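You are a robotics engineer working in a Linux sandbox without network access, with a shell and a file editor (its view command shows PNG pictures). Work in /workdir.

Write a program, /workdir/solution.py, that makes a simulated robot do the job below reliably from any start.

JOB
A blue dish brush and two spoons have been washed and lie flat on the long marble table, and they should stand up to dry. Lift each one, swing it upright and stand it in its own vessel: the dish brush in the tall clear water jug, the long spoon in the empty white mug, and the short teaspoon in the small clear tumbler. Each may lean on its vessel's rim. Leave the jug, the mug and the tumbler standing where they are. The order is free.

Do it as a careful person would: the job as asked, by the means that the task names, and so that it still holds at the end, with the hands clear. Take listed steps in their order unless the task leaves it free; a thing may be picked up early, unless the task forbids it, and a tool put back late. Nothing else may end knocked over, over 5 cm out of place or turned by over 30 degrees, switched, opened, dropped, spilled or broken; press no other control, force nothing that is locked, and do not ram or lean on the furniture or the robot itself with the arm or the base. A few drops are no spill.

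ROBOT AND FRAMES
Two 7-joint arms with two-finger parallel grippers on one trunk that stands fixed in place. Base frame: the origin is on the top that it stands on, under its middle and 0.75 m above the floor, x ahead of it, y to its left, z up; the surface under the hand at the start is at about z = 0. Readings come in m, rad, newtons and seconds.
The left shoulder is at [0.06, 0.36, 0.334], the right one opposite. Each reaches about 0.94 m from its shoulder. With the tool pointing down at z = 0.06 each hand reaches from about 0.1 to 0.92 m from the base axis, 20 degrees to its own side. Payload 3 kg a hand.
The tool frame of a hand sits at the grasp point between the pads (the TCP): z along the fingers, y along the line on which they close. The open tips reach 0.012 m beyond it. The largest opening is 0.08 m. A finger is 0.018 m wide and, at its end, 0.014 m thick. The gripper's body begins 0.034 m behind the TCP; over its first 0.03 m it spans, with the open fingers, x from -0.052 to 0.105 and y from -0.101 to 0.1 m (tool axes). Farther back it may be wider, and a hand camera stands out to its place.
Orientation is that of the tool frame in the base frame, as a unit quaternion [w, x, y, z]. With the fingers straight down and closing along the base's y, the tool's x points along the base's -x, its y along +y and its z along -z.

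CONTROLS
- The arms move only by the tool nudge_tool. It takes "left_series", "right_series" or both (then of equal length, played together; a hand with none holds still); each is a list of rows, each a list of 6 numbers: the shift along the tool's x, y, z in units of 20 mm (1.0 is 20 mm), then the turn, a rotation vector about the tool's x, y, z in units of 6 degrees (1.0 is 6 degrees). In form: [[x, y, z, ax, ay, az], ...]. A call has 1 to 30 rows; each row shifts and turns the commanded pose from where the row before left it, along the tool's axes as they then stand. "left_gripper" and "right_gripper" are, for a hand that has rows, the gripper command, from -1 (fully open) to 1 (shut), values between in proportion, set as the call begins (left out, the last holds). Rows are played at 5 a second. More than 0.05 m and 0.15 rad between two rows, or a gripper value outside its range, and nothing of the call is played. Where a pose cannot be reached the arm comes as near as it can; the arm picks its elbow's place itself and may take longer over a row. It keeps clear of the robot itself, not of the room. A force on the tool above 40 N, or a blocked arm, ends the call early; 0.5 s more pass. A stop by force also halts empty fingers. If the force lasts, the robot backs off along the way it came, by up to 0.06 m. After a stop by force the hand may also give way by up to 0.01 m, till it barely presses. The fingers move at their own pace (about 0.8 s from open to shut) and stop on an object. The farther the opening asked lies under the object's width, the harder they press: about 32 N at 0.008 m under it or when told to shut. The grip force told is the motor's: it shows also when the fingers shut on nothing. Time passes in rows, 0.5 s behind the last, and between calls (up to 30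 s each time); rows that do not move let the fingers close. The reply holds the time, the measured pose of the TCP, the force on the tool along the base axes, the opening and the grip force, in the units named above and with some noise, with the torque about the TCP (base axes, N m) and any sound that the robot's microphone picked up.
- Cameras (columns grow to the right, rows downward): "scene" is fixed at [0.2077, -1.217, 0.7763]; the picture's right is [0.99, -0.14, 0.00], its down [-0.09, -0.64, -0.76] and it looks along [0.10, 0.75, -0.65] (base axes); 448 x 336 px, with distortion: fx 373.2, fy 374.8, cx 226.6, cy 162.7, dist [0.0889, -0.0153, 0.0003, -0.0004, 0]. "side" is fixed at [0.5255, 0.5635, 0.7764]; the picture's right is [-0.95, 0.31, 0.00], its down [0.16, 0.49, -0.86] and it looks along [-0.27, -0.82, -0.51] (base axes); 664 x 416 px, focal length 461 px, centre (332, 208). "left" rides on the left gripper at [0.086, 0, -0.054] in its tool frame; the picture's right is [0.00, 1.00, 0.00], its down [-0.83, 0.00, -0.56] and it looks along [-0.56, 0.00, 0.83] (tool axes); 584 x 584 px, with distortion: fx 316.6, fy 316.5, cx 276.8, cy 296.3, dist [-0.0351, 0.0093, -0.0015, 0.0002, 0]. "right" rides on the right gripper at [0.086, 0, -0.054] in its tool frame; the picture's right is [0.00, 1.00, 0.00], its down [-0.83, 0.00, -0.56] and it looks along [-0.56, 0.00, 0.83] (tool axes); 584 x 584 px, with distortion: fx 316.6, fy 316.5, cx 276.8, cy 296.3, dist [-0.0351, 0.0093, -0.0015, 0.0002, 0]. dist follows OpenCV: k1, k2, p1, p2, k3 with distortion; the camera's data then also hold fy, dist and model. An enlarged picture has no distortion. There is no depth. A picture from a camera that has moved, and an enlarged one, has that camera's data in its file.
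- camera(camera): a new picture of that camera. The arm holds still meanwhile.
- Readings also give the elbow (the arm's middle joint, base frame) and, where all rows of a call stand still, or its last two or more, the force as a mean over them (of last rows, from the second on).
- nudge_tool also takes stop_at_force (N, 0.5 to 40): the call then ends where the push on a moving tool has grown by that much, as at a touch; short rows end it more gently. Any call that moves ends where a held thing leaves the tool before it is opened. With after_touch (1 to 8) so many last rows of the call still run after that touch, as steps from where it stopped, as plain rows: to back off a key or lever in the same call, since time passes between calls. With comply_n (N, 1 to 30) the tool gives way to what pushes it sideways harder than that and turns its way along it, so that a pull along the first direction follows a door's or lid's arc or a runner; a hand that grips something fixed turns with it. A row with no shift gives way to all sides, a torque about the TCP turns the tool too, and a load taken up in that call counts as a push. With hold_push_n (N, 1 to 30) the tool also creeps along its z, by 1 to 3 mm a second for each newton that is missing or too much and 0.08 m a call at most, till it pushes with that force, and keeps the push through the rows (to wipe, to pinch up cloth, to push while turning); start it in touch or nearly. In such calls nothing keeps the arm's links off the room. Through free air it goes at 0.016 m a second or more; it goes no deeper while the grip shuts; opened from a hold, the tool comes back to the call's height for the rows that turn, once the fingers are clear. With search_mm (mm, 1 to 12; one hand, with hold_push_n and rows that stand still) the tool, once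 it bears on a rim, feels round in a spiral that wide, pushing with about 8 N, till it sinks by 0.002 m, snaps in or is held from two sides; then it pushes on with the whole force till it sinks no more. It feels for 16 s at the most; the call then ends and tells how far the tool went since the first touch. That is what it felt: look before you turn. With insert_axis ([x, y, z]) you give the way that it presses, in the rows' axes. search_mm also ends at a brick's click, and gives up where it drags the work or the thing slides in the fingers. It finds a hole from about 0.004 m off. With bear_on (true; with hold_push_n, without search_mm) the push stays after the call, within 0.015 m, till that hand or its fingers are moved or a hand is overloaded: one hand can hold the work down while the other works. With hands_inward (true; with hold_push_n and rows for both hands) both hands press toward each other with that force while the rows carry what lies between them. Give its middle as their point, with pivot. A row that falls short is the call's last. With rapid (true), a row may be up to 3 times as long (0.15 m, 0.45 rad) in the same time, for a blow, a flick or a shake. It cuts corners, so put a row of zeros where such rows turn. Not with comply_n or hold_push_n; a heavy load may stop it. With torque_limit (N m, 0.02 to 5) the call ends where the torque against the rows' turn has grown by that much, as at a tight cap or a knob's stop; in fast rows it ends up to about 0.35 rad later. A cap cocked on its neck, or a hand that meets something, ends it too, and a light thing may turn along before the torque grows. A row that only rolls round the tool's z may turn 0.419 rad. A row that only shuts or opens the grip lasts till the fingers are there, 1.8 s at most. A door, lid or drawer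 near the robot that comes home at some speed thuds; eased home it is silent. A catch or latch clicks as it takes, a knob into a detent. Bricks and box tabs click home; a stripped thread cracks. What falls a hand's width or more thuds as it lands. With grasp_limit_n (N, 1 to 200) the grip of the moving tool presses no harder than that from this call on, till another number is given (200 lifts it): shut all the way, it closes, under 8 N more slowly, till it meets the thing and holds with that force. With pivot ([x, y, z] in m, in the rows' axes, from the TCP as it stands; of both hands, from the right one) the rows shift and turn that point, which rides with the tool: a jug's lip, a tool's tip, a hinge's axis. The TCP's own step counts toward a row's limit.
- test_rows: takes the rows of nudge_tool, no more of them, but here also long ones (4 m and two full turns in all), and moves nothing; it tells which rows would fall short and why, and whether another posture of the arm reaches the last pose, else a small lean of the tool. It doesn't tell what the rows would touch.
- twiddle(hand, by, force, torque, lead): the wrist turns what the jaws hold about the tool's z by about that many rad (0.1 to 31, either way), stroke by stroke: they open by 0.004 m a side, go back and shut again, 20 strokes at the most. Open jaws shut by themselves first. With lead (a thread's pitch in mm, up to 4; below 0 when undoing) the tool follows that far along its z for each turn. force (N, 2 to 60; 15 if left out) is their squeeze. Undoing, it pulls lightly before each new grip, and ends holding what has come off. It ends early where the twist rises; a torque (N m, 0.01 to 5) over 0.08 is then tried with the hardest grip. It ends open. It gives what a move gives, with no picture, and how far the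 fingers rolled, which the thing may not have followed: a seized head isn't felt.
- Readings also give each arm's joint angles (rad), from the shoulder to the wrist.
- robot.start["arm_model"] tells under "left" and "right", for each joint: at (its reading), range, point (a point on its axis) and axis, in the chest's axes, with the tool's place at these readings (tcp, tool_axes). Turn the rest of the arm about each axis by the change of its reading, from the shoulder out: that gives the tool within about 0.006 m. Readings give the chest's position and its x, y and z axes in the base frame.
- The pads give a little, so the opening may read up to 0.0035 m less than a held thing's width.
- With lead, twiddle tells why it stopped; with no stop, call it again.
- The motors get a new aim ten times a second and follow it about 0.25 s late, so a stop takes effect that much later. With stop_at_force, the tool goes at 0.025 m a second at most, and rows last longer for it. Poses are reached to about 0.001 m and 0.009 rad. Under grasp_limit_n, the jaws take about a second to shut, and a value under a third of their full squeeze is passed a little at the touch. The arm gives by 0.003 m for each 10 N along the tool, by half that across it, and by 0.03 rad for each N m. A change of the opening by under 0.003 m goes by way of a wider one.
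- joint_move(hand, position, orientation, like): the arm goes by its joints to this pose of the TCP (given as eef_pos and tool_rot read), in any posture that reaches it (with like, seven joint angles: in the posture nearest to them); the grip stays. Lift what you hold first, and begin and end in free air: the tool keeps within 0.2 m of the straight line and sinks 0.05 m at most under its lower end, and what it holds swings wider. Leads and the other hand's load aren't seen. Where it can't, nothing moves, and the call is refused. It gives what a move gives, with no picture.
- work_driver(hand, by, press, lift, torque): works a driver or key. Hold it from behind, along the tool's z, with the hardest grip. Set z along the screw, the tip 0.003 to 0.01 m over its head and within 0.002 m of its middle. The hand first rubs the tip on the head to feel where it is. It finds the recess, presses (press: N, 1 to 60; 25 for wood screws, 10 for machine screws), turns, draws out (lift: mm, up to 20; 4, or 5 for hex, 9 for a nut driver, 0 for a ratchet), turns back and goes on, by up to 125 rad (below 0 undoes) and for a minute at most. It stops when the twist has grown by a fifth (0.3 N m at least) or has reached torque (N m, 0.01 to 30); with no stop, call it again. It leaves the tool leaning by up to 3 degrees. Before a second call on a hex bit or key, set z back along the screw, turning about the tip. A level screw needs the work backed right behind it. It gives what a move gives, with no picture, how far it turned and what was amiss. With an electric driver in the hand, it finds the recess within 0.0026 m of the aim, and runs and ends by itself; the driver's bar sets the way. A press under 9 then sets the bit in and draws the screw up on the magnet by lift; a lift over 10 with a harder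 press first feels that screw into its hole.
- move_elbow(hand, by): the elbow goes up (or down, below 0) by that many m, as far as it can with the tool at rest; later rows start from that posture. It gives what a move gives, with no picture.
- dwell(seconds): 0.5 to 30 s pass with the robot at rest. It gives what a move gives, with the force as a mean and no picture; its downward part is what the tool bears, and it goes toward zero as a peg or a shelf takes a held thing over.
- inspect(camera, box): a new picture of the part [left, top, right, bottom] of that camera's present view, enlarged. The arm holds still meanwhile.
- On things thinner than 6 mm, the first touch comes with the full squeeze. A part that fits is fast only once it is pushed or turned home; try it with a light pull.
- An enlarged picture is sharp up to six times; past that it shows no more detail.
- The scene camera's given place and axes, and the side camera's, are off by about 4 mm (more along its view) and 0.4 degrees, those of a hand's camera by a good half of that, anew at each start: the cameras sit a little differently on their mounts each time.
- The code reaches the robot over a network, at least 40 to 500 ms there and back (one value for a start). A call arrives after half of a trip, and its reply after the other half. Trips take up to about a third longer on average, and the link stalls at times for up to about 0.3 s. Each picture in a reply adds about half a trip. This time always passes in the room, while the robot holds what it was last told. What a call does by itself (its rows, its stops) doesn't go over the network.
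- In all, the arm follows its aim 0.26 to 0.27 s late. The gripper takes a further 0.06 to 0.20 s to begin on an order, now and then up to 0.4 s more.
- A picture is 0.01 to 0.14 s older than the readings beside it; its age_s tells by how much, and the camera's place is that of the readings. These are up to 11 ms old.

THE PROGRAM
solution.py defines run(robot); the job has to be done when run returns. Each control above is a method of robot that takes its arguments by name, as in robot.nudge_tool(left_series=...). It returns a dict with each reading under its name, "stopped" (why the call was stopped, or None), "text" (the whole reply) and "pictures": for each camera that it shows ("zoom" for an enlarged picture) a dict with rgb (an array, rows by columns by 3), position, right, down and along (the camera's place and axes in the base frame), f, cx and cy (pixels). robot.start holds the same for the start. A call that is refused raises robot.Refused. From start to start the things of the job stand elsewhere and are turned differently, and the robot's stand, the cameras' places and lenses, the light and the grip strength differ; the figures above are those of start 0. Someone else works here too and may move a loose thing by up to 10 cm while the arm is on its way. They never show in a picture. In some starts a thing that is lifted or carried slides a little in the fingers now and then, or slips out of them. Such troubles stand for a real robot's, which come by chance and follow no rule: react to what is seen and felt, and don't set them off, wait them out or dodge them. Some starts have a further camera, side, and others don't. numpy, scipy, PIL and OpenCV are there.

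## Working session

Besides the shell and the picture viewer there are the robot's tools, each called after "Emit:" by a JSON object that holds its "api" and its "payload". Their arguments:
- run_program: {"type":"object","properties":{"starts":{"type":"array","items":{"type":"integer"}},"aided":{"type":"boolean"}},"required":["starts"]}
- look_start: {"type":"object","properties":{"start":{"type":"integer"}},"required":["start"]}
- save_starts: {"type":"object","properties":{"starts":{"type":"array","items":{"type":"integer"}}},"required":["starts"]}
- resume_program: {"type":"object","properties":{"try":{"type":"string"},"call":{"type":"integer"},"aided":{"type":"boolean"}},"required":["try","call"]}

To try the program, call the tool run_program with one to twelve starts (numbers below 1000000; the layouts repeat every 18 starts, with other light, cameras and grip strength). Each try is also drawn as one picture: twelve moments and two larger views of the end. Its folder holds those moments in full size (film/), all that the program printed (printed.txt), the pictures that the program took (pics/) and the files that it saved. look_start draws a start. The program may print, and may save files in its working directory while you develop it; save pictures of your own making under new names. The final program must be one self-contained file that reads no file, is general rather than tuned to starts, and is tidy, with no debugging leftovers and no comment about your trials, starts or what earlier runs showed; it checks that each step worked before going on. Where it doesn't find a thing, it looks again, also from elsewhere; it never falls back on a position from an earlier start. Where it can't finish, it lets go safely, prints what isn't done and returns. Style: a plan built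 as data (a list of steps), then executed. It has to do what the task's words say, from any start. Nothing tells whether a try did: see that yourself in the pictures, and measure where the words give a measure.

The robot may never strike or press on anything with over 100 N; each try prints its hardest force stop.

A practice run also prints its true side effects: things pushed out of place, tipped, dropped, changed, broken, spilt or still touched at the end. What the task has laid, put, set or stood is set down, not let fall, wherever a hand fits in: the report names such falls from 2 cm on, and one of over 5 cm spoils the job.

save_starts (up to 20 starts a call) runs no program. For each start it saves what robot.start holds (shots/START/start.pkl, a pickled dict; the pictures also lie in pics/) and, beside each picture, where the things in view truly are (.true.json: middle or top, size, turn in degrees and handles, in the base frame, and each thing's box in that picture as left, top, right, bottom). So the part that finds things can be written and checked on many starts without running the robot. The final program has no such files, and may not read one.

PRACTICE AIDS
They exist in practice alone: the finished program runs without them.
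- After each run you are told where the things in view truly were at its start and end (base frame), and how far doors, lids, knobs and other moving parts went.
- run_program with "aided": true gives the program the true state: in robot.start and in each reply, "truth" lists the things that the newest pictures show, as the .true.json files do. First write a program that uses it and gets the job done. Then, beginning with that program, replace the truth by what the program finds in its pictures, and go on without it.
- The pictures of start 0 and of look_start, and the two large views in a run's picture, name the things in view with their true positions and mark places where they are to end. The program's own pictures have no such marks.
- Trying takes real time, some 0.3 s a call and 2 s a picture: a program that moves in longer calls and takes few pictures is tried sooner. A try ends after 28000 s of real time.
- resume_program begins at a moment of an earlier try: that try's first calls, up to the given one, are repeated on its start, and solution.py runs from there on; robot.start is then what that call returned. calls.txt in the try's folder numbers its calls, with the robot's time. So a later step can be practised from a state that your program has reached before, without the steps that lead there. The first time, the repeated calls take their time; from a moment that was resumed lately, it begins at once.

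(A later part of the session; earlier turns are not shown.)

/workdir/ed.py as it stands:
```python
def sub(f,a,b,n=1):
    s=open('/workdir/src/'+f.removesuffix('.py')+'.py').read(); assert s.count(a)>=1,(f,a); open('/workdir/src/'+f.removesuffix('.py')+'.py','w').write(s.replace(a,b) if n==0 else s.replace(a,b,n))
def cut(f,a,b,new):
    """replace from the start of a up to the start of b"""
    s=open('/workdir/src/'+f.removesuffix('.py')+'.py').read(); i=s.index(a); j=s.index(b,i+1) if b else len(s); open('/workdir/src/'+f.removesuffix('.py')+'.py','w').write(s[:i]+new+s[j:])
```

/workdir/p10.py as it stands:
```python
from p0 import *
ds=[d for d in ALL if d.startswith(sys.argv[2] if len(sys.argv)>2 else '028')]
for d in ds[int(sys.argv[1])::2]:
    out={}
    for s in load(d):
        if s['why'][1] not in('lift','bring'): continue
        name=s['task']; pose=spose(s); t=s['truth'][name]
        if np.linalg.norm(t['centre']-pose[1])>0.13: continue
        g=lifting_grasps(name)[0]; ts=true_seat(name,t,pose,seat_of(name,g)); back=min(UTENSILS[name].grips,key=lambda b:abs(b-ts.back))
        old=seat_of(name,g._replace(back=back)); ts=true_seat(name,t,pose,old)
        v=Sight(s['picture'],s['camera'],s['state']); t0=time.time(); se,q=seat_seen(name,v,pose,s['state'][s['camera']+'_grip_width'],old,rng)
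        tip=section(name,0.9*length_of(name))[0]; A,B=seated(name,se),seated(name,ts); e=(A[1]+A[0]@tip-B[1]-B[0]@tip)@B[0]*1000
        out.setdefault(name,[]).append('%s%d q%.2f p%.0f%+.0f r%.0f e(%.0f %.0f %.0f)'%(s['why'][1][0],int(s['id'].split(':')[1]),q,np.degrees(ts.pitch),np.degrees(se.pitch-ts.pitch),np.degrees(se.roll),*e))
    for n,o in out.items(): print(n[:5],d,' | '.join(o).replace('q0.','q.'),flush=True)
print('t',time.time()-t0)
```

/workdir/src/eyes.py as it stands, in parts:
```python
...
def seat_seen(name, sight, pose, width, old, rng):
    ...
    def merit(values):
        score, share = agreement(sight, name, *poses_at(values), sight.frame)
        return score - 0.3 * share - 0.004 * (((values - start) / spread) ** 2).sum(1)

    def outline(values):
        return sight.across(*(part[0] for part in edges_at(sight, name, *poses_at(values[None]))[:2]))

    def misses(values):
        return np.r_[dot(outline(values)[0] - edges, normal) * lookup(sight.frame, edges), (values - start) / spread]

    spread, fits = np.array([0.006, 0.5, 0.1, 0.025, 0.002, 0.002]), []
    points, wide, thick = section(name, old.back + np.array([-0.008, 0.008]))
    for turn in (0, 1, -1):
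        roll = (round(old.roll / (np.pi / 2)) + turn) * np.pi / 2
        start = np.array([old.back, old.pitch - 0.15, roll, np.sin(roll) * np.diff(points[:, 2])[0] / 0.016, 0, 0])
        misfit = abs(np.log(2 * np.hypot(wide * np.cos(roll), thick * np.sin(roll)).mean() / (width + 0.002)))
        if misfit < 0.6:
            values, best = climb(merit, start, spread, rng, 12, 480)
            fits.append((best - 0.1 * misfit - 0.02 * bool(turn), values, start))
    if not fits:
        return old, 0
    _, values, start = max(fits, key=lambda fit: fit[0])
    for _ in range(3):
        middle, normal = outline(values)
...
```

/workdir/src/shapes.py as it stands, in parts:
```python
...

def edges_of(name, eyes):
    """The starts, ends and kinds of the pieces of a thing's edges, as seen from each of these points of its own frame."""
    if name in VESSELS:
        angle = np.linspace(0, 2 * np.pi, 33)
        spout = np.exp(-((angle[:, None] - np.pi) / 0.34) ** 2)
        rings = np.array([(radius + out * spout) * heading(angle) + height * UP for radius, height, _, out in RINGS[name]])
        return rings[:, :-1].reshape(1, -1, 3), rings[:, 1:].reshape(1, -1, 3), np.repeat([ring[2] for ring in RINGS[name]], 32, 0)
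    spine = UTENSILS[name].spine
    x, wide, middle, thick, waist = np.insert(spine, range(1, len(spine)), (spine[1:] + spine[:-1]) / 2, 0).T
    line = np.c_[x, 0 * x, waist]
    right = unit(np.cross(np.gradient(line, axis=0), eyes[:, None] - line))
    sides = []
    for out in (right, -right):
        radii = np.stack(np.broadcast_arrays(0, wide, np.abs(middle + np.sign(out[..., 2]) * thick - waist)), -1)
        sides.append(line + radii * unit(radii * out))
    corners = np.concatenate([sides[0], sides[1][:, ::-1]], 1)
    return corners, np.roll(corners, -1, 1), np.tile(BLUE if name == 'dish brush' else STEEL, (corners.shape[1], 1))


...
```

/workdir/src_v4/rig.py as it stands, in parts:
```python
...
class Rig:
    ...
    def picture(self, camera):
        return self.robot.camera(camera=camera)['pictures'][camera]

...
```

View /tmp/a.png

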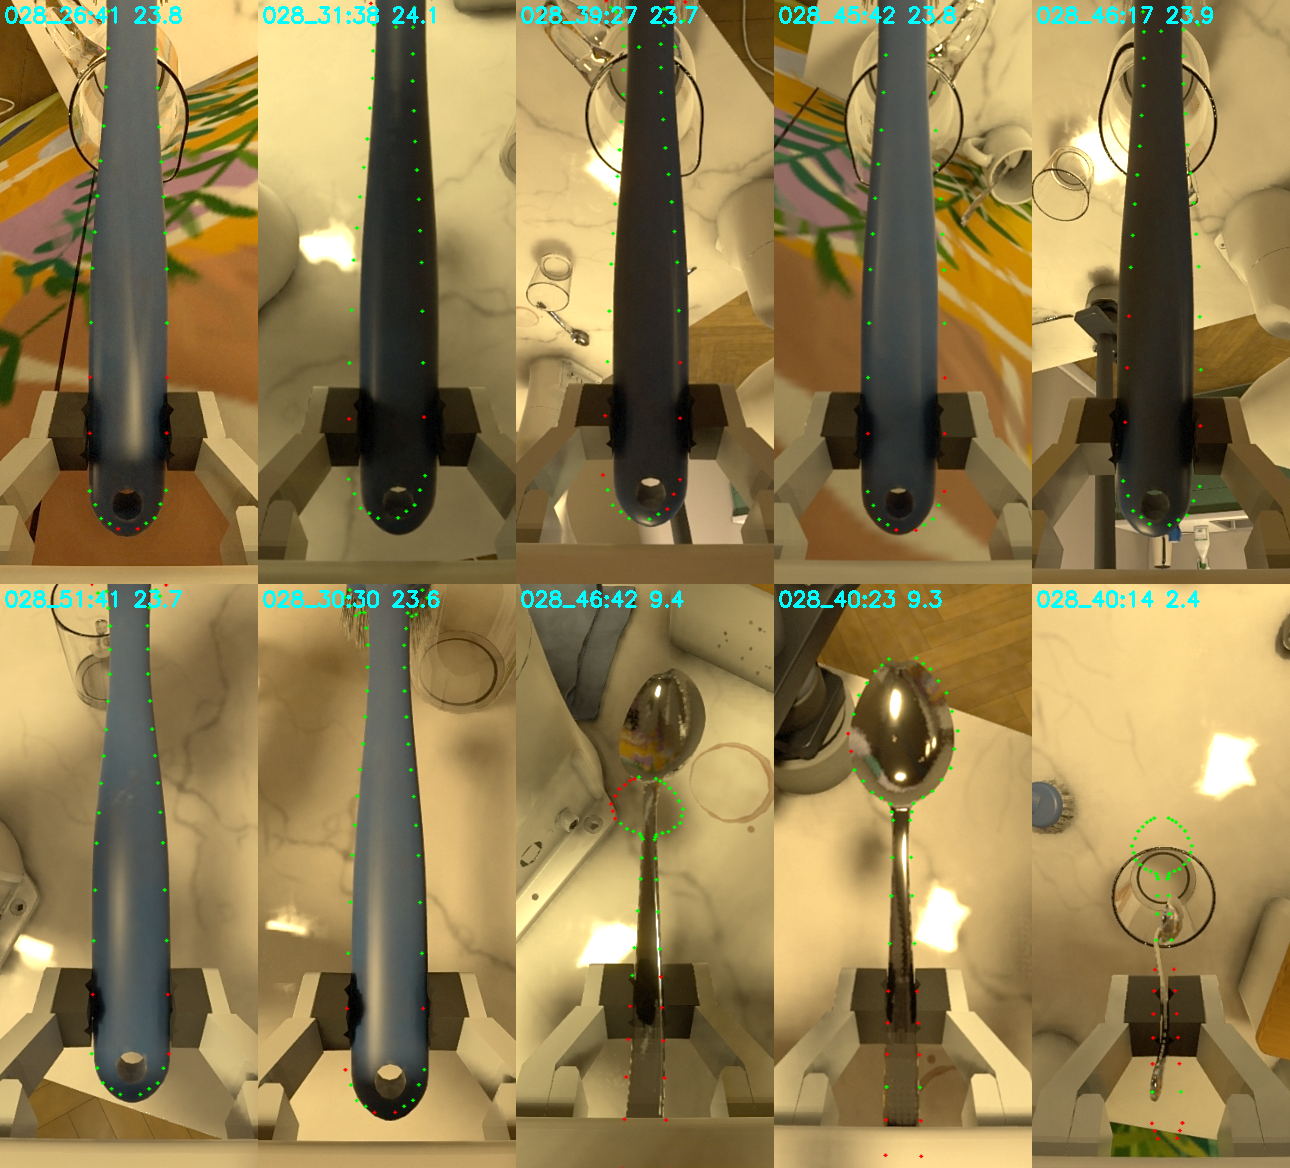

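```bash
cd /workdir; python3 - <<'E'
from ed import *
sub('eyes',"score - 0.3 * share - 0.004 * (((values - start) / spread) ** 2).sum(1)\n\n    def outline","score - 0.65 * CLEAR[name] * share - 0.004 * (((values - start) / spread) ** 2).sum(1)\n\n    def outline")
sub('eyes',"np.array([0.006, 0.5, 0.1, 0.025, 0.002, 0.002])","np.array([0.006, 0.5, 0.04 if name == 'dish brush' else 0.2, 0.025, 0.002, 0.002])")
sub('eyes',"(width + 0.002)","(width + 0.001)")
sub('shapes',"\n\n\ndef edges_of","""
# How well a thing agrees with its edges in a clear picture.
CLEAR = {'water jug': 0.6, 'tumbler': 0.72, 'mug': 0.75, 'dish brush': 0.8, 'spoon': 0.62, 'teaspoon': 0.62}


def edges_of""")
E
export OMP_NUM_THREADS=1 OPENBLAS_NUM_THREADS=1; python3 p10.py 0 > /tmp/o1 2>&1 & python3 p10.py 1 > /tmp/o2 2>&1; wait; sort /tmp/o1 /tmp/o2
```

```text
dish  028_26 l40 q.74 p45-1 r1 e(-1 -2 -5) | b41 q.65 p45+1 r1 e(-2 -1 4)
dish  028_30 l30 q.78 p36-0 r0 e(-1 -0 -2) | b31 q.56 p31-0 r-2 e(-1 -1 -2)
dish  028_31 l38 q.59 p44-2 r2 e(2 -1 -6) | b39 q.65 p45+2 r-0 e(-2 -1 6)
dish  028_35 l33 q.80 p45+3 r0 e(-6 -2 9) | b34 q.58 p44+1 r1 e(-2 -1 2)
dish  028_39 l26 q.76 p43+1 r-0 e(-1 -0 4) | b27 q.56 p42-4 r-11 e(3 -4 -16)
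dish  028_40 l38 q.84 p45+0 r1 e(-0 -1 -0) | b39 q.77 p39-1 r-4 e(0 -2 -4)
dish  028_42 l40 q.80 p45+1 r-1 e(-3 0 3) | b41 q.74 p45+1 r1 e(-2 1 4)
dish  028_45 l41 q.84 p45+0 r1 e(-2 -1 -0) | b42 q.72 p45-1 r1 e(-1 -1 -3)
dish  028_46 l16 q.83 p44+0 r0 e(-3 -2 1) | b17 q.51 p44+1 r1 e(-12 -1 3)
dish  028_51 l41 q.85 p41-7 r-0 e(2 1 -23) | b42 q.81 p35-3 r-0 e(0 -0 -10) | b43 q.74 p35-2 r-0 e(1 -1 -7)
dish  028_54 l36 q.83 p44+2 r0 e(-3 -1 6) | b37 q.72 p44+2 r0 e(-4 -1 7)
dish  028_70 l33 q.87 p44+2 r0 e(0 -2 6) | b34 q.82 p44+2 r0 e(-1 -2 6)
spoon 028_26 l23 q.71 p49-0 r0 e(-1 -1 -1) | b24 q.50 p48+2 r1 e(-1 -1 3)
spoon 028_30 l16 q.77 p44+1 r-2 e(-0 -0 0) | b17 q.44 p39-0 r2 e(-1 1 -1)
spoon 028_31 l28 q.74 p43+1 r0 e(-0 -1 2) | b29 q.53 p41+1 r3 e(1 0 2)
spoon 028_35 l24 q.62 p45-0 r-2 e(0 0 -1) | b25 q.52 p43+1 r-3 e(-0 0 1)
spoon 028_39 l46 q.57 p45-3 r-8 e(3 -1 -5) | b47 q.45 p45-1 r-1 e(1 0 -2)
spoon 028_40 l23 q.54 p45-5 r7 e(2 2 -8) | b24 q.47 p39-4 r-7 e(2 -1 -8)
spoon 028_42 l26 q.74 p43+1 r-1 e(1 -0 0) | b27 q.39 p44+0 r0 e(1 -1 -1)
spoon 028_45 l31 q.78 p44-1 r16 e(-1 3 -3) | b32 q.49 p43+0 r15 e(-1 2 -1)
spoon 028_46 l42 q.54 p35+0 r-25 e(1 -9 -1) | b43 q.37 p34-6 r-88 e(9 -15 -12)
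spoon 028_51 l26 q.72 p44-0 r-1 e(1 -1 1) | b27 q.49 p43+0 r-1 e(1 -1 1)
spoon 028_54 l26 q.64 p45-1 r-2 e(-0 -0 -2) | b27 q.49 p45-1 r-2 e(-2 0 -1)
spoon 028_70 l23 q.67 p44+1 r-2 e(2 -1 2) | b24 q.43 p41+0 r0 e(2 0 1)
t 0.701453447341919
t 0.7414426803588867
teasp 028_26 l16 q.81 p45-1 r-0 e(-1 -0 -2) | b17 q.77 p45-2 r-0 e(-1 -0 -2) | l30 q.82 p45-0 r-2 e(2 1 0) | b31 q.64 p46-1 r-1 e(1 0 -1)
teasp 028_31 l13 q.61 p29+0 r-3 e(2 -0 2) | b14 q.64 p27-0 r-1 e(1 -1 2)
teasp 028_35 l13 q.61 p32-0 r1 e(0 0 1) | b14 q.59 p32-0 r-1 e(-0 1 1) | b15 q.58 p32-0 r0 e(-1 0 1)
teasp 028_39 l36 q.84 p42-2 r-0 e(2 -0 -2) | b37 q.61 p42-0 r-1 e(1 -0 0)
teasp 028_40 l13 q.04 p-23+166 r84 e(-189 10 22) | b14 q-0.03 p-22+161 r83 e(-179 11 28)
teasp 028_42 l16 q.60 p47-4 r1 e(0 -0 -6) | b17 q.76 p44-1 r-2 e(-0 -1 -1)
teasp 028_45 l21 q.67 p49-2 r-88 e(-1 -13 -7) | b22 q.60 p50-15 r-83 e(2 -14 -30)
teasp 028_46 l29 q.77 p45-2 r2 e(2 1 -3) | b30 q.67 p45-4 r3 e(2 0 -5)
teasp 028_51 l16 q.73 p47-2 r-0 e(1 -1 -3) | b17 q.54 p39-0 r1 e(2 -1 -0)
teasp 028_54 l16 q.53 p50-0 r89 e(0 14 -3) | b17 q.63 p51-8 r89 e(-1 13 -16)
teasp 028_70 l13 q.50 p20-0 r0 e(2 -2 1) | b14 q.62 p20-0 r1 e(2 -2 1)
```

```bash
cd /workdir && ls && wc -l src/*.py && cat build.sh
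```

```text
an10.py
an11.py
an12.py
an13.py
an14.py
an15.py
an16.py
an17.py
an18.py
an19.py
an20.py
an21.py
an22.py
an23.py
an24.py
an25.py
an26.py
an27.py
an28.py
an29.py
an30.py
an31.py
an32.py
an33.py
an34.py
an4.py
an5.py
an6.py
an7.py
an8.py
an9.py
bound.pkl
bound2.pkl
bound3.pkl
build.sh
data
draw.py
ds.py
ed.py
errs.py
fromlog.py
keep.sh
lay.py
mock.py
nt.sh
p0.py
p1.py
p10.py
p11.py
p2.py
p3.py
p4.py
p5.py
p6.py
p7.py
p8.py
p9.py
pics
rl.py
runs
shots
solution.py
src
src_v1
src_v2
src_v3
src_v4
start0
tl.py
v1.py
   192 src/body.py
    33 src/cam.py
    25 src/dev.py
    27 src/exp1.py
    19 src/exp10.py
    13 src/exp11.py
    41 src/exp12.py
    39 src/exp13.py
    16 src/exp2.py
    16 src/exp3.py
    80 src/exp4.py
    18 src/exp5.py
    26 src/exp6.py
    25 src/exp7.py
    46 src/exp8.py
    17 src/exp9.py
    40 src/expb.py
    30 src/expc.py
    51 src/expp.py
    17 src/expu.py
   108 src/eyes.py
    23 src/eyes_truth.py
   522 src/job.py
   102 src/kin.py
    36 src/main.py
   238 src/plan.py
   138 src/rig.py
    26 src/room.py
    59 src/shapes.py
   135 src/sight.py
    60 src/things.py
  2218 total
#!/bin/bash
cd /workdir/src; for f in "$@"; do cat $f.py; done > ../solution.py
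```

```bash
cd /workdir && cat src/kin.py src/cam.py src/body.py src/rig.py
```

```text
from collections import Counter, namedtuple
from functools import cache, reduce
from itertools import product

import cv2
import numpy as np
from scipy.optimize import least_squares
from scipy.sparse import csr_matrix
from scipy.sparse.csgraph import connected_components, dijkstra
from scipy.spatial.transform import Rotation

# ---------------------------------------------------------------- kinematics
# The right arm is modelled; the left one is its mirror image.
SHOULDER = np.array([0.06, -0.36, 0.334])
MIRROR = {'left': np.array([1., -1, 1]), 'right': np.ones(3)}
UPPER, FORE, CRANK, WRIST, HAND = 0.316, 0.384, 0.0825, 0.088, 0.207
LINKS = [(0, 0, 0), (0, 0, -1), (0, UPPER, 1), (CRANK, 0, 1), (-CRANK, FORE, -1), (0, 0, 1), (WRIST, 0, 1)]
SIGN = np.array([1, 1, 1, -1, 1, -1, 1.])
ZERO = np.array([0, 0, 0, 0, 0, np.pi, 0])
LOW = np.array([-2.862, -1.727, -2.862, 0.105, -2.862, -0.575, -3.647])
HIGH = np.array([2.862, 1.727, 2.862, 3.036, 2.862, 3.124, 2.076])


def unit(v):
    v = np.asarray(v, float)
    return v / (np.linalg.norm(v, axis=-1, keepdims=True) + 1e-12)


def dot(a, b):
    return np.einsum('...i,...i', a, b)


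def link_frames(arm, q):
    """Axes (n, 8, 3, 3) and origins (n, 8, 3) of the seven links and the tool."""
    angle = np.atleast_2d(q) * SIGN + ZERO
    n = len(angle)
    x, y, z = (np.tile(e, (n, 1)) for e in np.eye(3))
    p = np.tile(SHOULDER, (n, 1))
    axes, origins = np.empty((n, 8, 3, 3)), np.empty((n, 8, 3))
    for i, (a, d, twist) in enumerate(LINKS):
        if twist:
            y, z = twist * z, -twist * y
        p = p + a * x + d * z
        c, s = np.cos(angle[:, i:i + 1]), np.sin(angle[:, i:i + 1])
        x, y = c * x + s * y, c * y - s * x
        axes[:, i], origins[:, i] = np.stack([x, y, z], -1), p
    axes[:, 7], origins[:, 7] = np.stack([-x, -y, z], -1) * MIRROR[arm], p + HAND * z
    return axes * MIRROR[arm][:, None], origins * MIRROR[arm]


def tool_pose(arm, q):
    axes, origins = link_frames(arm, q)
    return axes[0, 7], origins[0, 7]


def postures(arm, rot, pos, rolls):
    """Joint angles (n, m, 4, 7) for n tool poses and m last-joint angles; NaN where there are none."""
    rot = np.reshape(rot, (-1, 1, 1, 3, 3)) * np.outer(MIRROR[arm], MIRROR[arm])
    pos = np.reshape(pos, (-1, 1, 1, 3)) * MIRROR[arm]
    rolls = np.broadcast_to(rolls, (len(rot), np.shape(rolls)[-1]))[:, :, None]
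    q7 = rolls
    c7, s7 = np.cos(q7)[..., None], np.sin(q7)[..., None]
    x7, y7, z7 = -rot[..., 0], -rot[..., 1], rot[..., 2]
    x6, z6 = c7 * x7 - s7 * y7, s7 * x7 + c7 * y7
    reach = pos - HAND * z7 - WRIST * x6 - SHOULDER
    upper, fore = np.hypot(UPPER, CRANK), np.hypot(FORE, CRANK)
    with np.errstate(invalid='ignore', divide='ignore'):
        inner = np.arccos((upper ** 2 + fore ** 2 - dot(reach, reach)) / (2 * upper * fore))
        q4 = inner + np.arctan2(UPPER, CRANK) + np.arctan2(FORE, CRANK) - 2 * np.pi
        c4, s4 = np.cos(q4), np.sin(q4)
        along, across = FORE + UPPER * c4 - CRANK * s4, CRANK * c4 + UPPER * s4 - CRANK
        u, v = dot(reach, x6), -dot(reach, z7)
        q6 = np.arctan2(u, v) + np.array([1, 1, -1, -1]) * np.arccos(along / np.hypot(u, v))
        c6, s6 = np.cos(q6)[..., None], np.sin(q6)[..., None]
        z5, x5 = s6 * x6 - c6 * z7, c6 * x6 + s6 * z7
        x4 = (reach - along[..., None] * z5) / across[..., None]
        z4 = np.cross(x4, z5)
        q5 = np.arctan2(-dot(x5, z4), dot(x5, x4))
        x3, z3 = c4[..., None] * x4 - s4[..., None] * z5, s4[..., None] * x4 + c4[..., None] * z5
        flip = np.array([1, -1, 1, -1])
        q1 = np.arctan2(flip * z3[..., 1], flip * z3[..., 0])
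        q2 = flip * np.arccos(np.clip(z3[..., 2], -1, 1))
        z2 = np.stack([-np.sin(q1), np.cos(q1), 0 * q1], -1)
        q3 = np.arctan2(dot(x3, z2), dot(x3, np.cross(z2, z3)))
        q = (np.stack(np.broadcast_arrays(q1, q2, q3, q4, q5, q6, q7), -1) - ZERO) * SIGN
        middle = (LOW + HIGH) / 2
        q = (q - middle + np.pi) % (2 * np.pi) - np.pi + middle
        q[~((q >= LOW) & (q <= HIGH)).all(-1)] = np.nan
    return q


def follow(arm, q, rot, pos):
    """The postures nearest to q (n, 7) that have these n tool poses; NaN where there is none nearby."""
    for _ in range(5):
        axes, origins = link_frames(arm, q)
        spin = axes[:, :7, :, 2] * SIGN[:, None] * MIRROR[arm][1]
        effect = np.concatenate([np.cross(spin, origins[:, 7:] - origins[:, :7]), 0.3 * spin], -1)
        miss = np.c_[pos - origins[:, 7], 0.15 * np.cross(axes[:, 7], rot, axis=1).sum(-1)]
        q = q + (effect @ np.linalg.solve(np.swapaxes(effect, 1, 2) @ effect + 1e-4 * np.eye(6), miss[..., None]))[..., 0]
    return np.where(np.abs(miss).max(-1, keepdims=True) < 0.001, q, np.nan)




# ---------------------------------------------------------------- cameras
class View:
    """One picture with the place and lens of its camera."""

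    def __init__(self, picture):
        self.rgb = np.asarray(picture['rgb'])
        self.eye = np.array(picture['position'], float)
        self.axes = Rotation.from_matrix(np.array([picture[k] for k in ('right', 'down', 'along')], float).T).as_matrix()
        self.focal = np.array([picture['f'], picture.get('fy', picture['f'])], float)
        self.centre = np.array([picture['cx'], picture['cy']], float)
        self.dist = np.array(picture.get('dist', np.zeros(5)), float)

    def project(self, points):
        local = (np.asarray(points) - self.eye) @ self.axes
        depth = np.maximum(local[..., 2], 1e-3)
        x, y = local[..., 0] / depth, local[..., 1] / depth
        k1, k2, p1, p2, k3 = self.dist
        r2 = np.minimum(x * x + y * y, 2.5)
        radial = 1 + r2 * (k1 + r2 * (k2 + r2 * k3))
        bent = np.stack([x * radial + 2 * p1 * x * y + p2 * (r2 + 2 * x * x),
                         y * radial + 2 * p2 * x * y + p1 * (r2 + 2 * y * y)], -1)
        return np.where(local[..., 2:] > 1e-3, np.clip(bent * self.focal + self.centre, -3e4, 3e4), -1e4)

    def rays(self, pixels):
        matrix = np.array([[self.focal[0], 0, self.centre[0]], [0, self.focal[1], self.centre[1]], [0, 0, 1]])
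        flat = cv2.undistortPoints(np.reshape(pixels, (-1, 1, 2)).astype(float), matrix, self.dist).reshape(-1, 2)
        return np.c_[flat, np.ones(len(flat))] @ self.axes.T

    def on_level(self, pixels, height):
        rays = self.rays(pixels)
        return self.eye + rays * ((height - self.eye[2]) / rays[:, 2:])


# ---------------------------------------------------------------- the robot's body and the room
def beads(link, start, end, radius, count=2):
    return [(link, *p, radius) for p in np.linspace(start, end, count)]


# Balls that fill the links and the hand: link, place in its frame, radius.
BALLS = np.array(
    beads(0, (0, -0.03, 0), (0, -0.075, 0), 0.058) + beads(0, (0, -0.04, -0.06), (0, -0.01, -0.11), 0.058)
    + beads(1, (0, 0, 0.03), (0, 0, 0.075), 0.058) + beads(1, (0, -0.06, 0.04), (0, -0.12, 0.005), 0.058)
    + beads(1, (0, -0.17, 0), (0, -0.22, 0), 0.06) + beads(2, (0.01, 0.005, -0.06), (0.05, 0.035, -0.03), 0.056)
    + beads(2, (0.0825, 0.02, 0), (0.0825, 0.06, 0), 0.057) + beads(3, (0, 0, 0.02), (0, 0, 0.06), 0.057)
    + beads(3, (-0.04, 0.03, 0.035), (-0.08, 0.065, 0), 0.057) + beads(4, (0, 0, -0.27), (0, 0.005, -0.22), 0.058)
    + beads(4, (0, 0.04, -0.185), (0, 0.04, -0.185), 0.05, 1) + beads(4, (0, 0.075, -0.145), (0, 0.09, -0.055), 0.036, 4)
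    + beads(4, (0, 0.035, 0), (0, 0.08, 0), 0.054) + beads(5, (0, 0, 0.005), (0.045, 0, 0.005), 0.053)
    + beads(5, (0.088, 0.04, 0), (0.088, -0.012, 0), 0.05) + beads(6, (0, 0, 0.06), (0, 0, 0.085), 0.048)
    + beads(6, (-0.015, -0.04, 0.08), (-0.013, -0.072, 0.086), 0.025)
    + beads(6, (0.015, -0.04, 0.08), (0.013, -0.072, 0.086), 0.025)
    + beads(7, (0, -0.082, -0.052), (0, 0.082, -0.052), 0.022, 9) + beads(7, (0, -0.075, -0.08), (0, 0.075, -0.08), 0.028, 7)
    + beads(7, (0, -0.068, -0.1), (0, 0.068, -0.1), 0.03, 5)
    + beads(7, (-0.035, -0.015, -0.07), (-0.035, 0.015, -0.07), 0.022)
    + beads(7, (-0.035, -0.015, -0.1), (-0.035, 0.015, -0.1), 0.022)
    + beads(7, (0.035, 0, -0.1), (0.07, 0, -0.075), 0.013, 3) + beads(7, (0.089, 0, -0.061), (0.089, 0, -0.061), 0.02, 1))
# Rods (one end, the other, radius): the mast with its foot and head, and what the arms keep out of round their feet.
MAST = [((0.007, 0, 0), (-0.163, 0, 0.81), 0.019), ((-0.163, 0, 0.81), (-0.163, 0, 1.1), 0.05),
        ((-0.1, 0, 0.088), (0.06, 0, 0.088), 0.03), ((0, 0, -0.1), (0, 0, 0.015), 0.045)]
MAST_LEAN = 0.21
FEET = [rod for y in (-0.36, 0.36) for rod in (((0.065, 0.985 * y, 0.055), (0.065, 0.985 * y, 0.125), 0.103), ((0.06, y, 0.085), (-0.01, y, 0.081), 0.104))]
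SWAY = np.array([1, 1.2, 0.9, 1, 0.6, 0.6, 0.35])  # how much each joint moves the arm
OTHER = {'left': 'right', 'right': 'left'}


def finger_balls(width):
    return np.array([ball for side in (-1, 1) for ball in
                     beads(7, (0, side * (width / 2 + 0.007), 0.001), (0, side * (width / 2 + 0.015), -0.025), 0.0105, 3)])


def ball_places(arm, q, balls):
    axes, origins = link_frames(arm, q)
    link = balls[:, 0].astype(int)
    return sum(axes[..., k][:, link] * balls[:, k + 1, None] for k in range(3)) + origins[:, link]


def rod_distance(points, start, end):
    span, offset = np.subtract(end, start), points - start
    share = np.clip(offset @ span / (span @ span + 1e-12), 0, 1)
    return np.sqrt(np.maximum(dot(offset, offset) - share * (2 * offset @ span - share * (span @ span)), 0))


def cross_distance(first, second):
    square = dot(first, first)[..., None] + dot(second, second)[..., None, :] - 2 * first @ np.swapaxes(second, -1, -2)
    return np.sqrt(np.maximum(square, 0))


def block(centre, top, radius=0.0, half=(0.0, 0.0), yaw=0.0, hole=-1.0):
    """An upright solid on the table: a rectangle, grown by a radius, with a round hole if need be."""
    return np.array([centre[0], centre[1], top, radius, half[0], half[1], yaw, hole])


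def block_distance(points, solid):
    x, y, top, radius, half_x, half_y, yaw, hole = solid
    dx, dy = points[..., 0] - x, points[..., 1] - y
    along = np.maximum(np.abs(dx * np.cos(yaw) + dy * np.sin(yaw)) - half_x, 0)
    across = np.maximum(np.abs(dy * np.cos(yaw) - dx * np.sin(yaw)) - half_y, 0)
    far, over = np.sqrt(along ** 2 + across ** 2), points[..., 2] - top
    out = np.maximum(far - radius, hole - far)
    return np.sqrt(np.maximum(out, 0) ** 2 + np.maximum(over, 0) ** 2) + np.minimum(np.maximum(out, over), 0)


class Space:
    """Where one arm, with what it holds, may be. All gaps are in metres beyond the margin that is kept."""

    def __init__(self, arm, q, other_q, table, solids, width, load, shunned):
        self.arm, self.q, self.table, self.solids, self.shunned = arm, q, table, solids, shunned
        parts = [BALLS, finger_balls(width)] + ([] if load is None else [np.c_[np.full(len(load), 7), load]])
        self.balls = np.vstack(parts)
        self.link, self.radius = self.balls[:, 0], self.balls[:, 4]
        self.tips = np.arange(len(self.balls)) >= len(BALLS)
        self.load = np.arange(len(self.balls)) >= len(BALLS) + len(parts[1])
        self.other = ball_places(OTHER[arm], other_q, BALLS)[0]

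    def fixed_gaps(self, places, which, margin):
        """Gaps of some of the balls to each of the things that stand still."""
        radius, link, load = self.radius[which], self.link[which], self.load[which]
        near = margin + np.where(link == 7, 0, np.where(link >= 5, 0.008, 0.02))
        low, high = self.table.bounds
        yield (np.minimum(places - low, high - places)[..., :2].min(-1) - np.maximum(near, 0.015) - radius).min(-1)
        yield (high[2] - places[..., 2] - radius).min(-1)
        yield (places[..., 2] - np.where(self.tips[which], 3 * margin - 0.04, 2 * near - margin - 0.004) - radius).min(-1)
        low, high = places.min((0, 1), initial=9), places.max((0, 1), initial=-9)
        for solid in self.solids:
            close = block_distance((low + high) / 2, solid) < np.linalg.norm(high - low) / 2 + 0.1
            yield (block_distance(places, solid) - near - radius).min(-1) if close else np.ones(len(places))
        for start, end, thick in MAST:
            yield (rod_distance(places, start, end) - thick - near - radius + 0.004 * (link == 7)).min(-1)
        for start, end, thick in FEET:
            yield (rod_distance(places, start, end) - thick - near - radius + 0.004 + 0.032 * load + (link < 2)).min(-1)

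    def hand_gap(self, rot, pos, margin):
        which = self.link == 7
        return reduce(np.minimum, self.fixed_gaps(self.balls[which, 1:4] @ np.swapaxes(rot, 1, 2) + pos[:, None], which, margin))

    def gaps(self, places, margin):
        """Gaps of the arm, and apart from those of its load, to each thing and to the robot itself."""
        gaps = [gap for which in ((self.link >= 1) & ~self.load, self.load) if which.any() for gap in self.fixed_gaps(places[:, which], which, margin)]
        for first, second, keep in ((self.link <= 1, self.link >= 5, 0.03), ((self.link >= 2) & (self.link <= 4), self.link == 7, 0.012)):
            apart = cross_distance(places[:, first], places[:, second]) - self.radius[first, None] - self.radius[second]
            gaps.append(apart.min((1, 2)) - keep)
        gaps.append((cross_distance(places, self.other) - self.radius[:, None] - BALLS[:, 4]).min((1, 2)) - 0.035)
        x, y, z = places[:, self.link <= 5].T
        before_mast, own_side = self.table.facing * (x + MAST_LEAN * z), -MIRROR[self.arm][1] * y
        return np.stack([*gaps, np.maximum(before_mast, own_side).min(0) + 0.02], -1)

    def gap(self, q, margin):
        return self.gaps(ball_places(self.arm, q, self.balls), margin).min(-1)

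    def care(self, places, ceiling):
        """What is wished for: a wide berth round the vessels, which may have been moved; a load low and over open table."""
        solids = np.array(self.solids)
        wishes = [(block_distance(places, solid + block((0, 0), 0, 0.09)) - self.radius).min(-1) - 0.02 for solid in solids[solids[:, 4:6].max(1) == 0]]
        if self.load.any():
            middle, hand = places[:, self.load].mean(1), places[:, self.tips & ~self.load].mean(1)
            wishes += [block_distance(middle * [1, 1, 0], solid) - 0.06 for solid in solids[solids[:, 4:6].min(1) > 0]]
            wishes += [hand[:, 2] - middle[:, 2] + 0.02, ceiling - places[:, self.load, 2].min(1), self.table.inset(middle) - 0.1]
        return np.reshape(wishes, (-1, len(places))).T

    def route(self, start, goal, margin, leeway, rng):
        """Joint-space corners from start to goal, or None. What is asked of the way shrinks toward an end that lacks it."""
        ends = np.array([start, goal])
        at_ends = ball_places(self.arm, ends, self.balls)
        ceiling = at_ends[:, self.load, 2].min(1, initial=1).max() + 0.07

        def gaps(places):
            return np.c_[self.gaps(places, margin), self.care(places, ceiling) + leeway]

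        lack = np.minimum(gaps(at_ends) - 0.004, 0)

        def free(q):
            places = ball_places(self.arm, q, self.balls)
            closeness = np.clip(1.25 - np.linalg.norm(places[:, None] - at_ends, axis=-1).max(-1, keepdims=True) / (0.1 + 3 * np.abs(lack)), 0, 1)
            return (gaps(places) >= (lack * closeness).min(1)).all(1)

        def clear(a, b):
            line = np.linspace(a, b, int(np.abs(a - b).max() / 0.035) + 2)
            return free(line[1::6]).all() and free(line).all()

        if clear(start, goal):
            return [start, goal]
        nodes, known = ends, {(0, 1): False}
        for spread in np.linspace(0.3, 1.2, 14):
            share = np.clip(rng.uniform(-0.25, 1.25, (400, 1)), 0, 1)
            new = start + share * (goal - start)
            if len(nodes) > 200:
                parts = connected_components(csr_matrix(length), directed=False)[1]
                crowding = (apart < 1.0).sum(1) * np.bincount(parts)[parts] ** 0.5
                new = nodes[rng.choice(len(nodes), 400, p=(1 / crowding) / (1 / crowding).sum())]
            new = np.clip(new + spread * rng.uniform(0.3, 1, (400, 1)) * rng.normal(size=(400, 7)), LOW + 0.16, HIGH - 0.16)
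            nodes = np.vstack([nodes, new[free(new)][:120]])
            apart = cross_distance(nodes * SWAY, nodes * SWAY)
            length = np.where(apart <= np.sort(apart, axis=1)[:, :15].max(1, keepdims=True), 0.01 + apart + apart ** 2, 0)
            for _ in range(120):
                for (i, j), good in known.items():
                    length[i, j] = length[j, i] = good * apart[i, j]
                before = dijkstra(csr_matrix(length), directed=False, indices=1, return_predecessors=True)[1]
                if before[0] < 0:
                    break
                chain = [0]
                while chain[-1] != 1:
                    chain.append(before[chain[-1]])
                for edge in zip(chain, chain[1:]):
                    if edge not in known:
                        known[edge] = known[edge[::-1]] = clear(*nodes[list(edge)])
                if all(known[edge] for edge in zip(chain, chain[1:])):
                    return shortened(list(nodes[chain]), clear, rng)
        return None


def shortened(path, clear, rng):
    """A joint-space path with its corners cut where that is clear."""
    for _ in range(40):
        (i, u), (j, v) = ((int(t), t % 1) for t in np.sort(rng.uniform(0, len(path) - 1, 2)))
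        a, b = path[i] + u * (path[i + 1] - path[i]), path[j] + v * (path[j + 1] - path[j])
        if i < j and clear(a, b):
            path = path[:i + 1] + [a, b] + path[j + 1:]
    index = 0
    while index + 2 < len(path):
        if clear(path[index], path[index + 2]):
            del path[index + 1]
        else:
            index += 1
    return path


# ---------------------------------------------------------------- driving the arms
CAMERA_PLACE = np.array([0.086, 0, -0.054])
CAMERA_AXES = np.array([[0, 1, 0], [-0.8275, 0, -0.5613], [-0.5613, 0, 0.8275]]).T
ROLLS = np.linspace(LOW[6] + 0.12, HIGH[6] - 0.12, 32)
TRAVEL, CLOSE = 0.03, 0.006
UP = np.array([0., 0, 1])


class Setback(Exception):
    """A step did not work as planned; it may be tried anew."""


class NoRoom(Setback):
    """A step has to wait till other things are out of the way."""


def heading(yaw):
    return np.stack([np.cos(yaw), np.sin(yaw), np.zeros_like(yaw)], -1)


def ring(radius, count):
    return radius * heading(np.arange(count) * 2 * np.pi / count)


def turned(axis, angle):
    return Rotation.from_rotvec(np.asarray(axis) * np.asarray(angle)[..., None]).as_matrix()


def camera_pose(eye, target, down):
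    """The tool pose that puts the hand camera at eye, looking at target, with the picture's down toward down."""
    along = unit(np.subtract(target, eye))
    down = unit(down - dot(down, along)[..., None] * along)
    rot = np.stack([np.cross(down, along), down, along], -1) @ CAMERA_AXES.T
    return rot, eye - rot @ CAMERA_PLACE


def blend(first, second, count):
    """So many poses on the straight way from the first pose to the second, which is the last of them."""
    share = np.arange(1, count + 1)[:, None] / count
    swing = Rotation.from_matrix(first[0].T @ second[0]).as_rotvec()
    return list(zip(first[0] @ Rotation.from_rotvec(share * swing).as_matrix(), first[1] + share * (second[1] - first[1])))


def slack(q):
    return np.minimum(q - LOW, HIGH - q).min(-1)


class Rig:
    """The robot with its latest readings."""

    def __init__(self, robot):
        self.robot, self.state = robot, dict(robot.start)
        self.aim = {arm: self.pose(arm) for arm in OTHER}
        self.rng = np.random.default_rng(0)

    def q(self, arm):
        return np.array(self.state[arm + '_joint angles'])

    def pose(self, arm):
        rot = Rotation.from_quat(np.roll(self.state[arm + '_tool_rot'], -1)).as_matrix()
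        return rot, np.array(self.state[arm + '_eef_pos'])

    def width(self, arm):
        return self.state[arm + '_grip_width']

    def picture(self, camera):
        return self.robot.camera(camera=camera)['pictures'][camera]

    def rows(self, arm, poses):
        rows, (rot, pos) = [], self.aim[arm]
        for next_rot, next_pos in poses:
            swing = Rotation.from_matrix(rot.T @ next_rot).as_rotvec()
            rows.append(np.r_[rot.T @ (next_pos - pos) / 0.02, swing / np.radians(6)].tolist())
            rot, pos = next_rot, next_pos
        return rows

    def steps(self, arm, corners, step):
        poses, last = [], self.aim[arm]
        for corner in corners:
            swing = Rotation.from_matrix(last[0].T @ corner[0]).magnitude()
            poses += blend(last, corner, int(max(np.linalg.norm(corner[1] - last[1]) / step, swing / 0.08)) + 1)
            last = corner
        return poses

    def reaches(self, arm, corners):
        """Whether the tool can go through these poses and back again."""
        poses = self.steps(arm, [*corners, *corners[-2::-1], self.aim[arm]], 0.04)
        reply = self.robot.test_rows(**{arm + '_series': self.rows(arm, poses[:30])})
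        return 'fall short' not in reply['text']

    def slide(self, arm, corners, step=0.02, **options):
        """Moves the tool in straight lines through these poses; tells why it stopped early, if it did."""
        poses = self.steps(arm, corners, step)
        for first in range(0, len(poses), 30):
            part = poses[first:first + 30]
            self.state = self.robot.nudge_tool(**{arm + '_series': self.rows(arm, part)}, **options)
            self.aim[arm] = self.pose(arm) if self.state['stopped'] else part[-1]
            if self.state['stopped'] or np.linalg.norm(self.pose(arm)[1] - part[-1][1]) > 0.01:
                return self.state['stopped'] or 'it fell short'
        return None

    def grip(self, arm, width, squeeze=200):
        orders = {arm + '_series': [[0] * 6] * 3, arm + '_gripper': float(np.clip(1 - width / 0.04, -1, 1))}
        self.state = self.robot.nudge_tool(**orders, grasp_limit_n=squeeze)
        if self.state['stopped']:
            self.aim[arm] = self.pose(arm)

    def hop(self, arm, q):
        """Moves the arm by its joints; tells why it stopped early, if it did."""
        rot, pos = tool_pose(arm, q)
        orientation = np.roll(Rotation.from_matrix(rot).as_quat(), 1)
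        try:
            self.state = self.robot.joint_move(hand=arm, position=pos.tolist(), orientation=orientation.tolist(), like=q.tolist())
        except self.robot.Refused:
            return self.slide(arm, [(rot, pos)], 0.03) if self.reaches(arm, [(rot, pos)]) else 'it found no way'
        self.aim[arm] = self.pose(arm) if self.state['stopped'] else (rot, pos)
        return self.state['stopped']

    def travel(self, space, goal, check):
        """Takes the arm to these joint angles in short hops, with a check after each, planning anew where it strays."""
        arm = space.arm
        for _ in range(6):
            paths = (space.route(self.q(arm), goal, *demand, self.rng) for demand in ((TRAVEL, 0), (TRAVEL, 0.06), (TRAVEL / 2, 0.15)))
            path = next(filter(None, paths), None)
            if path is None:
                raise Setback(f'there is no clear way for the {arm} arm')
            hops = [q for a, b in zip(path, path[1:]) for q in np.linspace(a, b, int(np.abs(a - b).max() / 0.45) + 2)[1:]]
            for q in hops:
                check(self.hop(arm, q))
                if np.abs(np.subtract(*ball_places(arm, [q, self.q(arm)], BALLS[BALLS[:, 0] >= 2]))).max() > 0.03:
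                    break
            if q is hops[-1] and space.gap(self.q(arm)[None], 0)[0] > min(space.gap(goal[None], 0)[0] - 0.005, 0):
                return
        raise Setback(f'the {arm} arm does not keep to its way')
```

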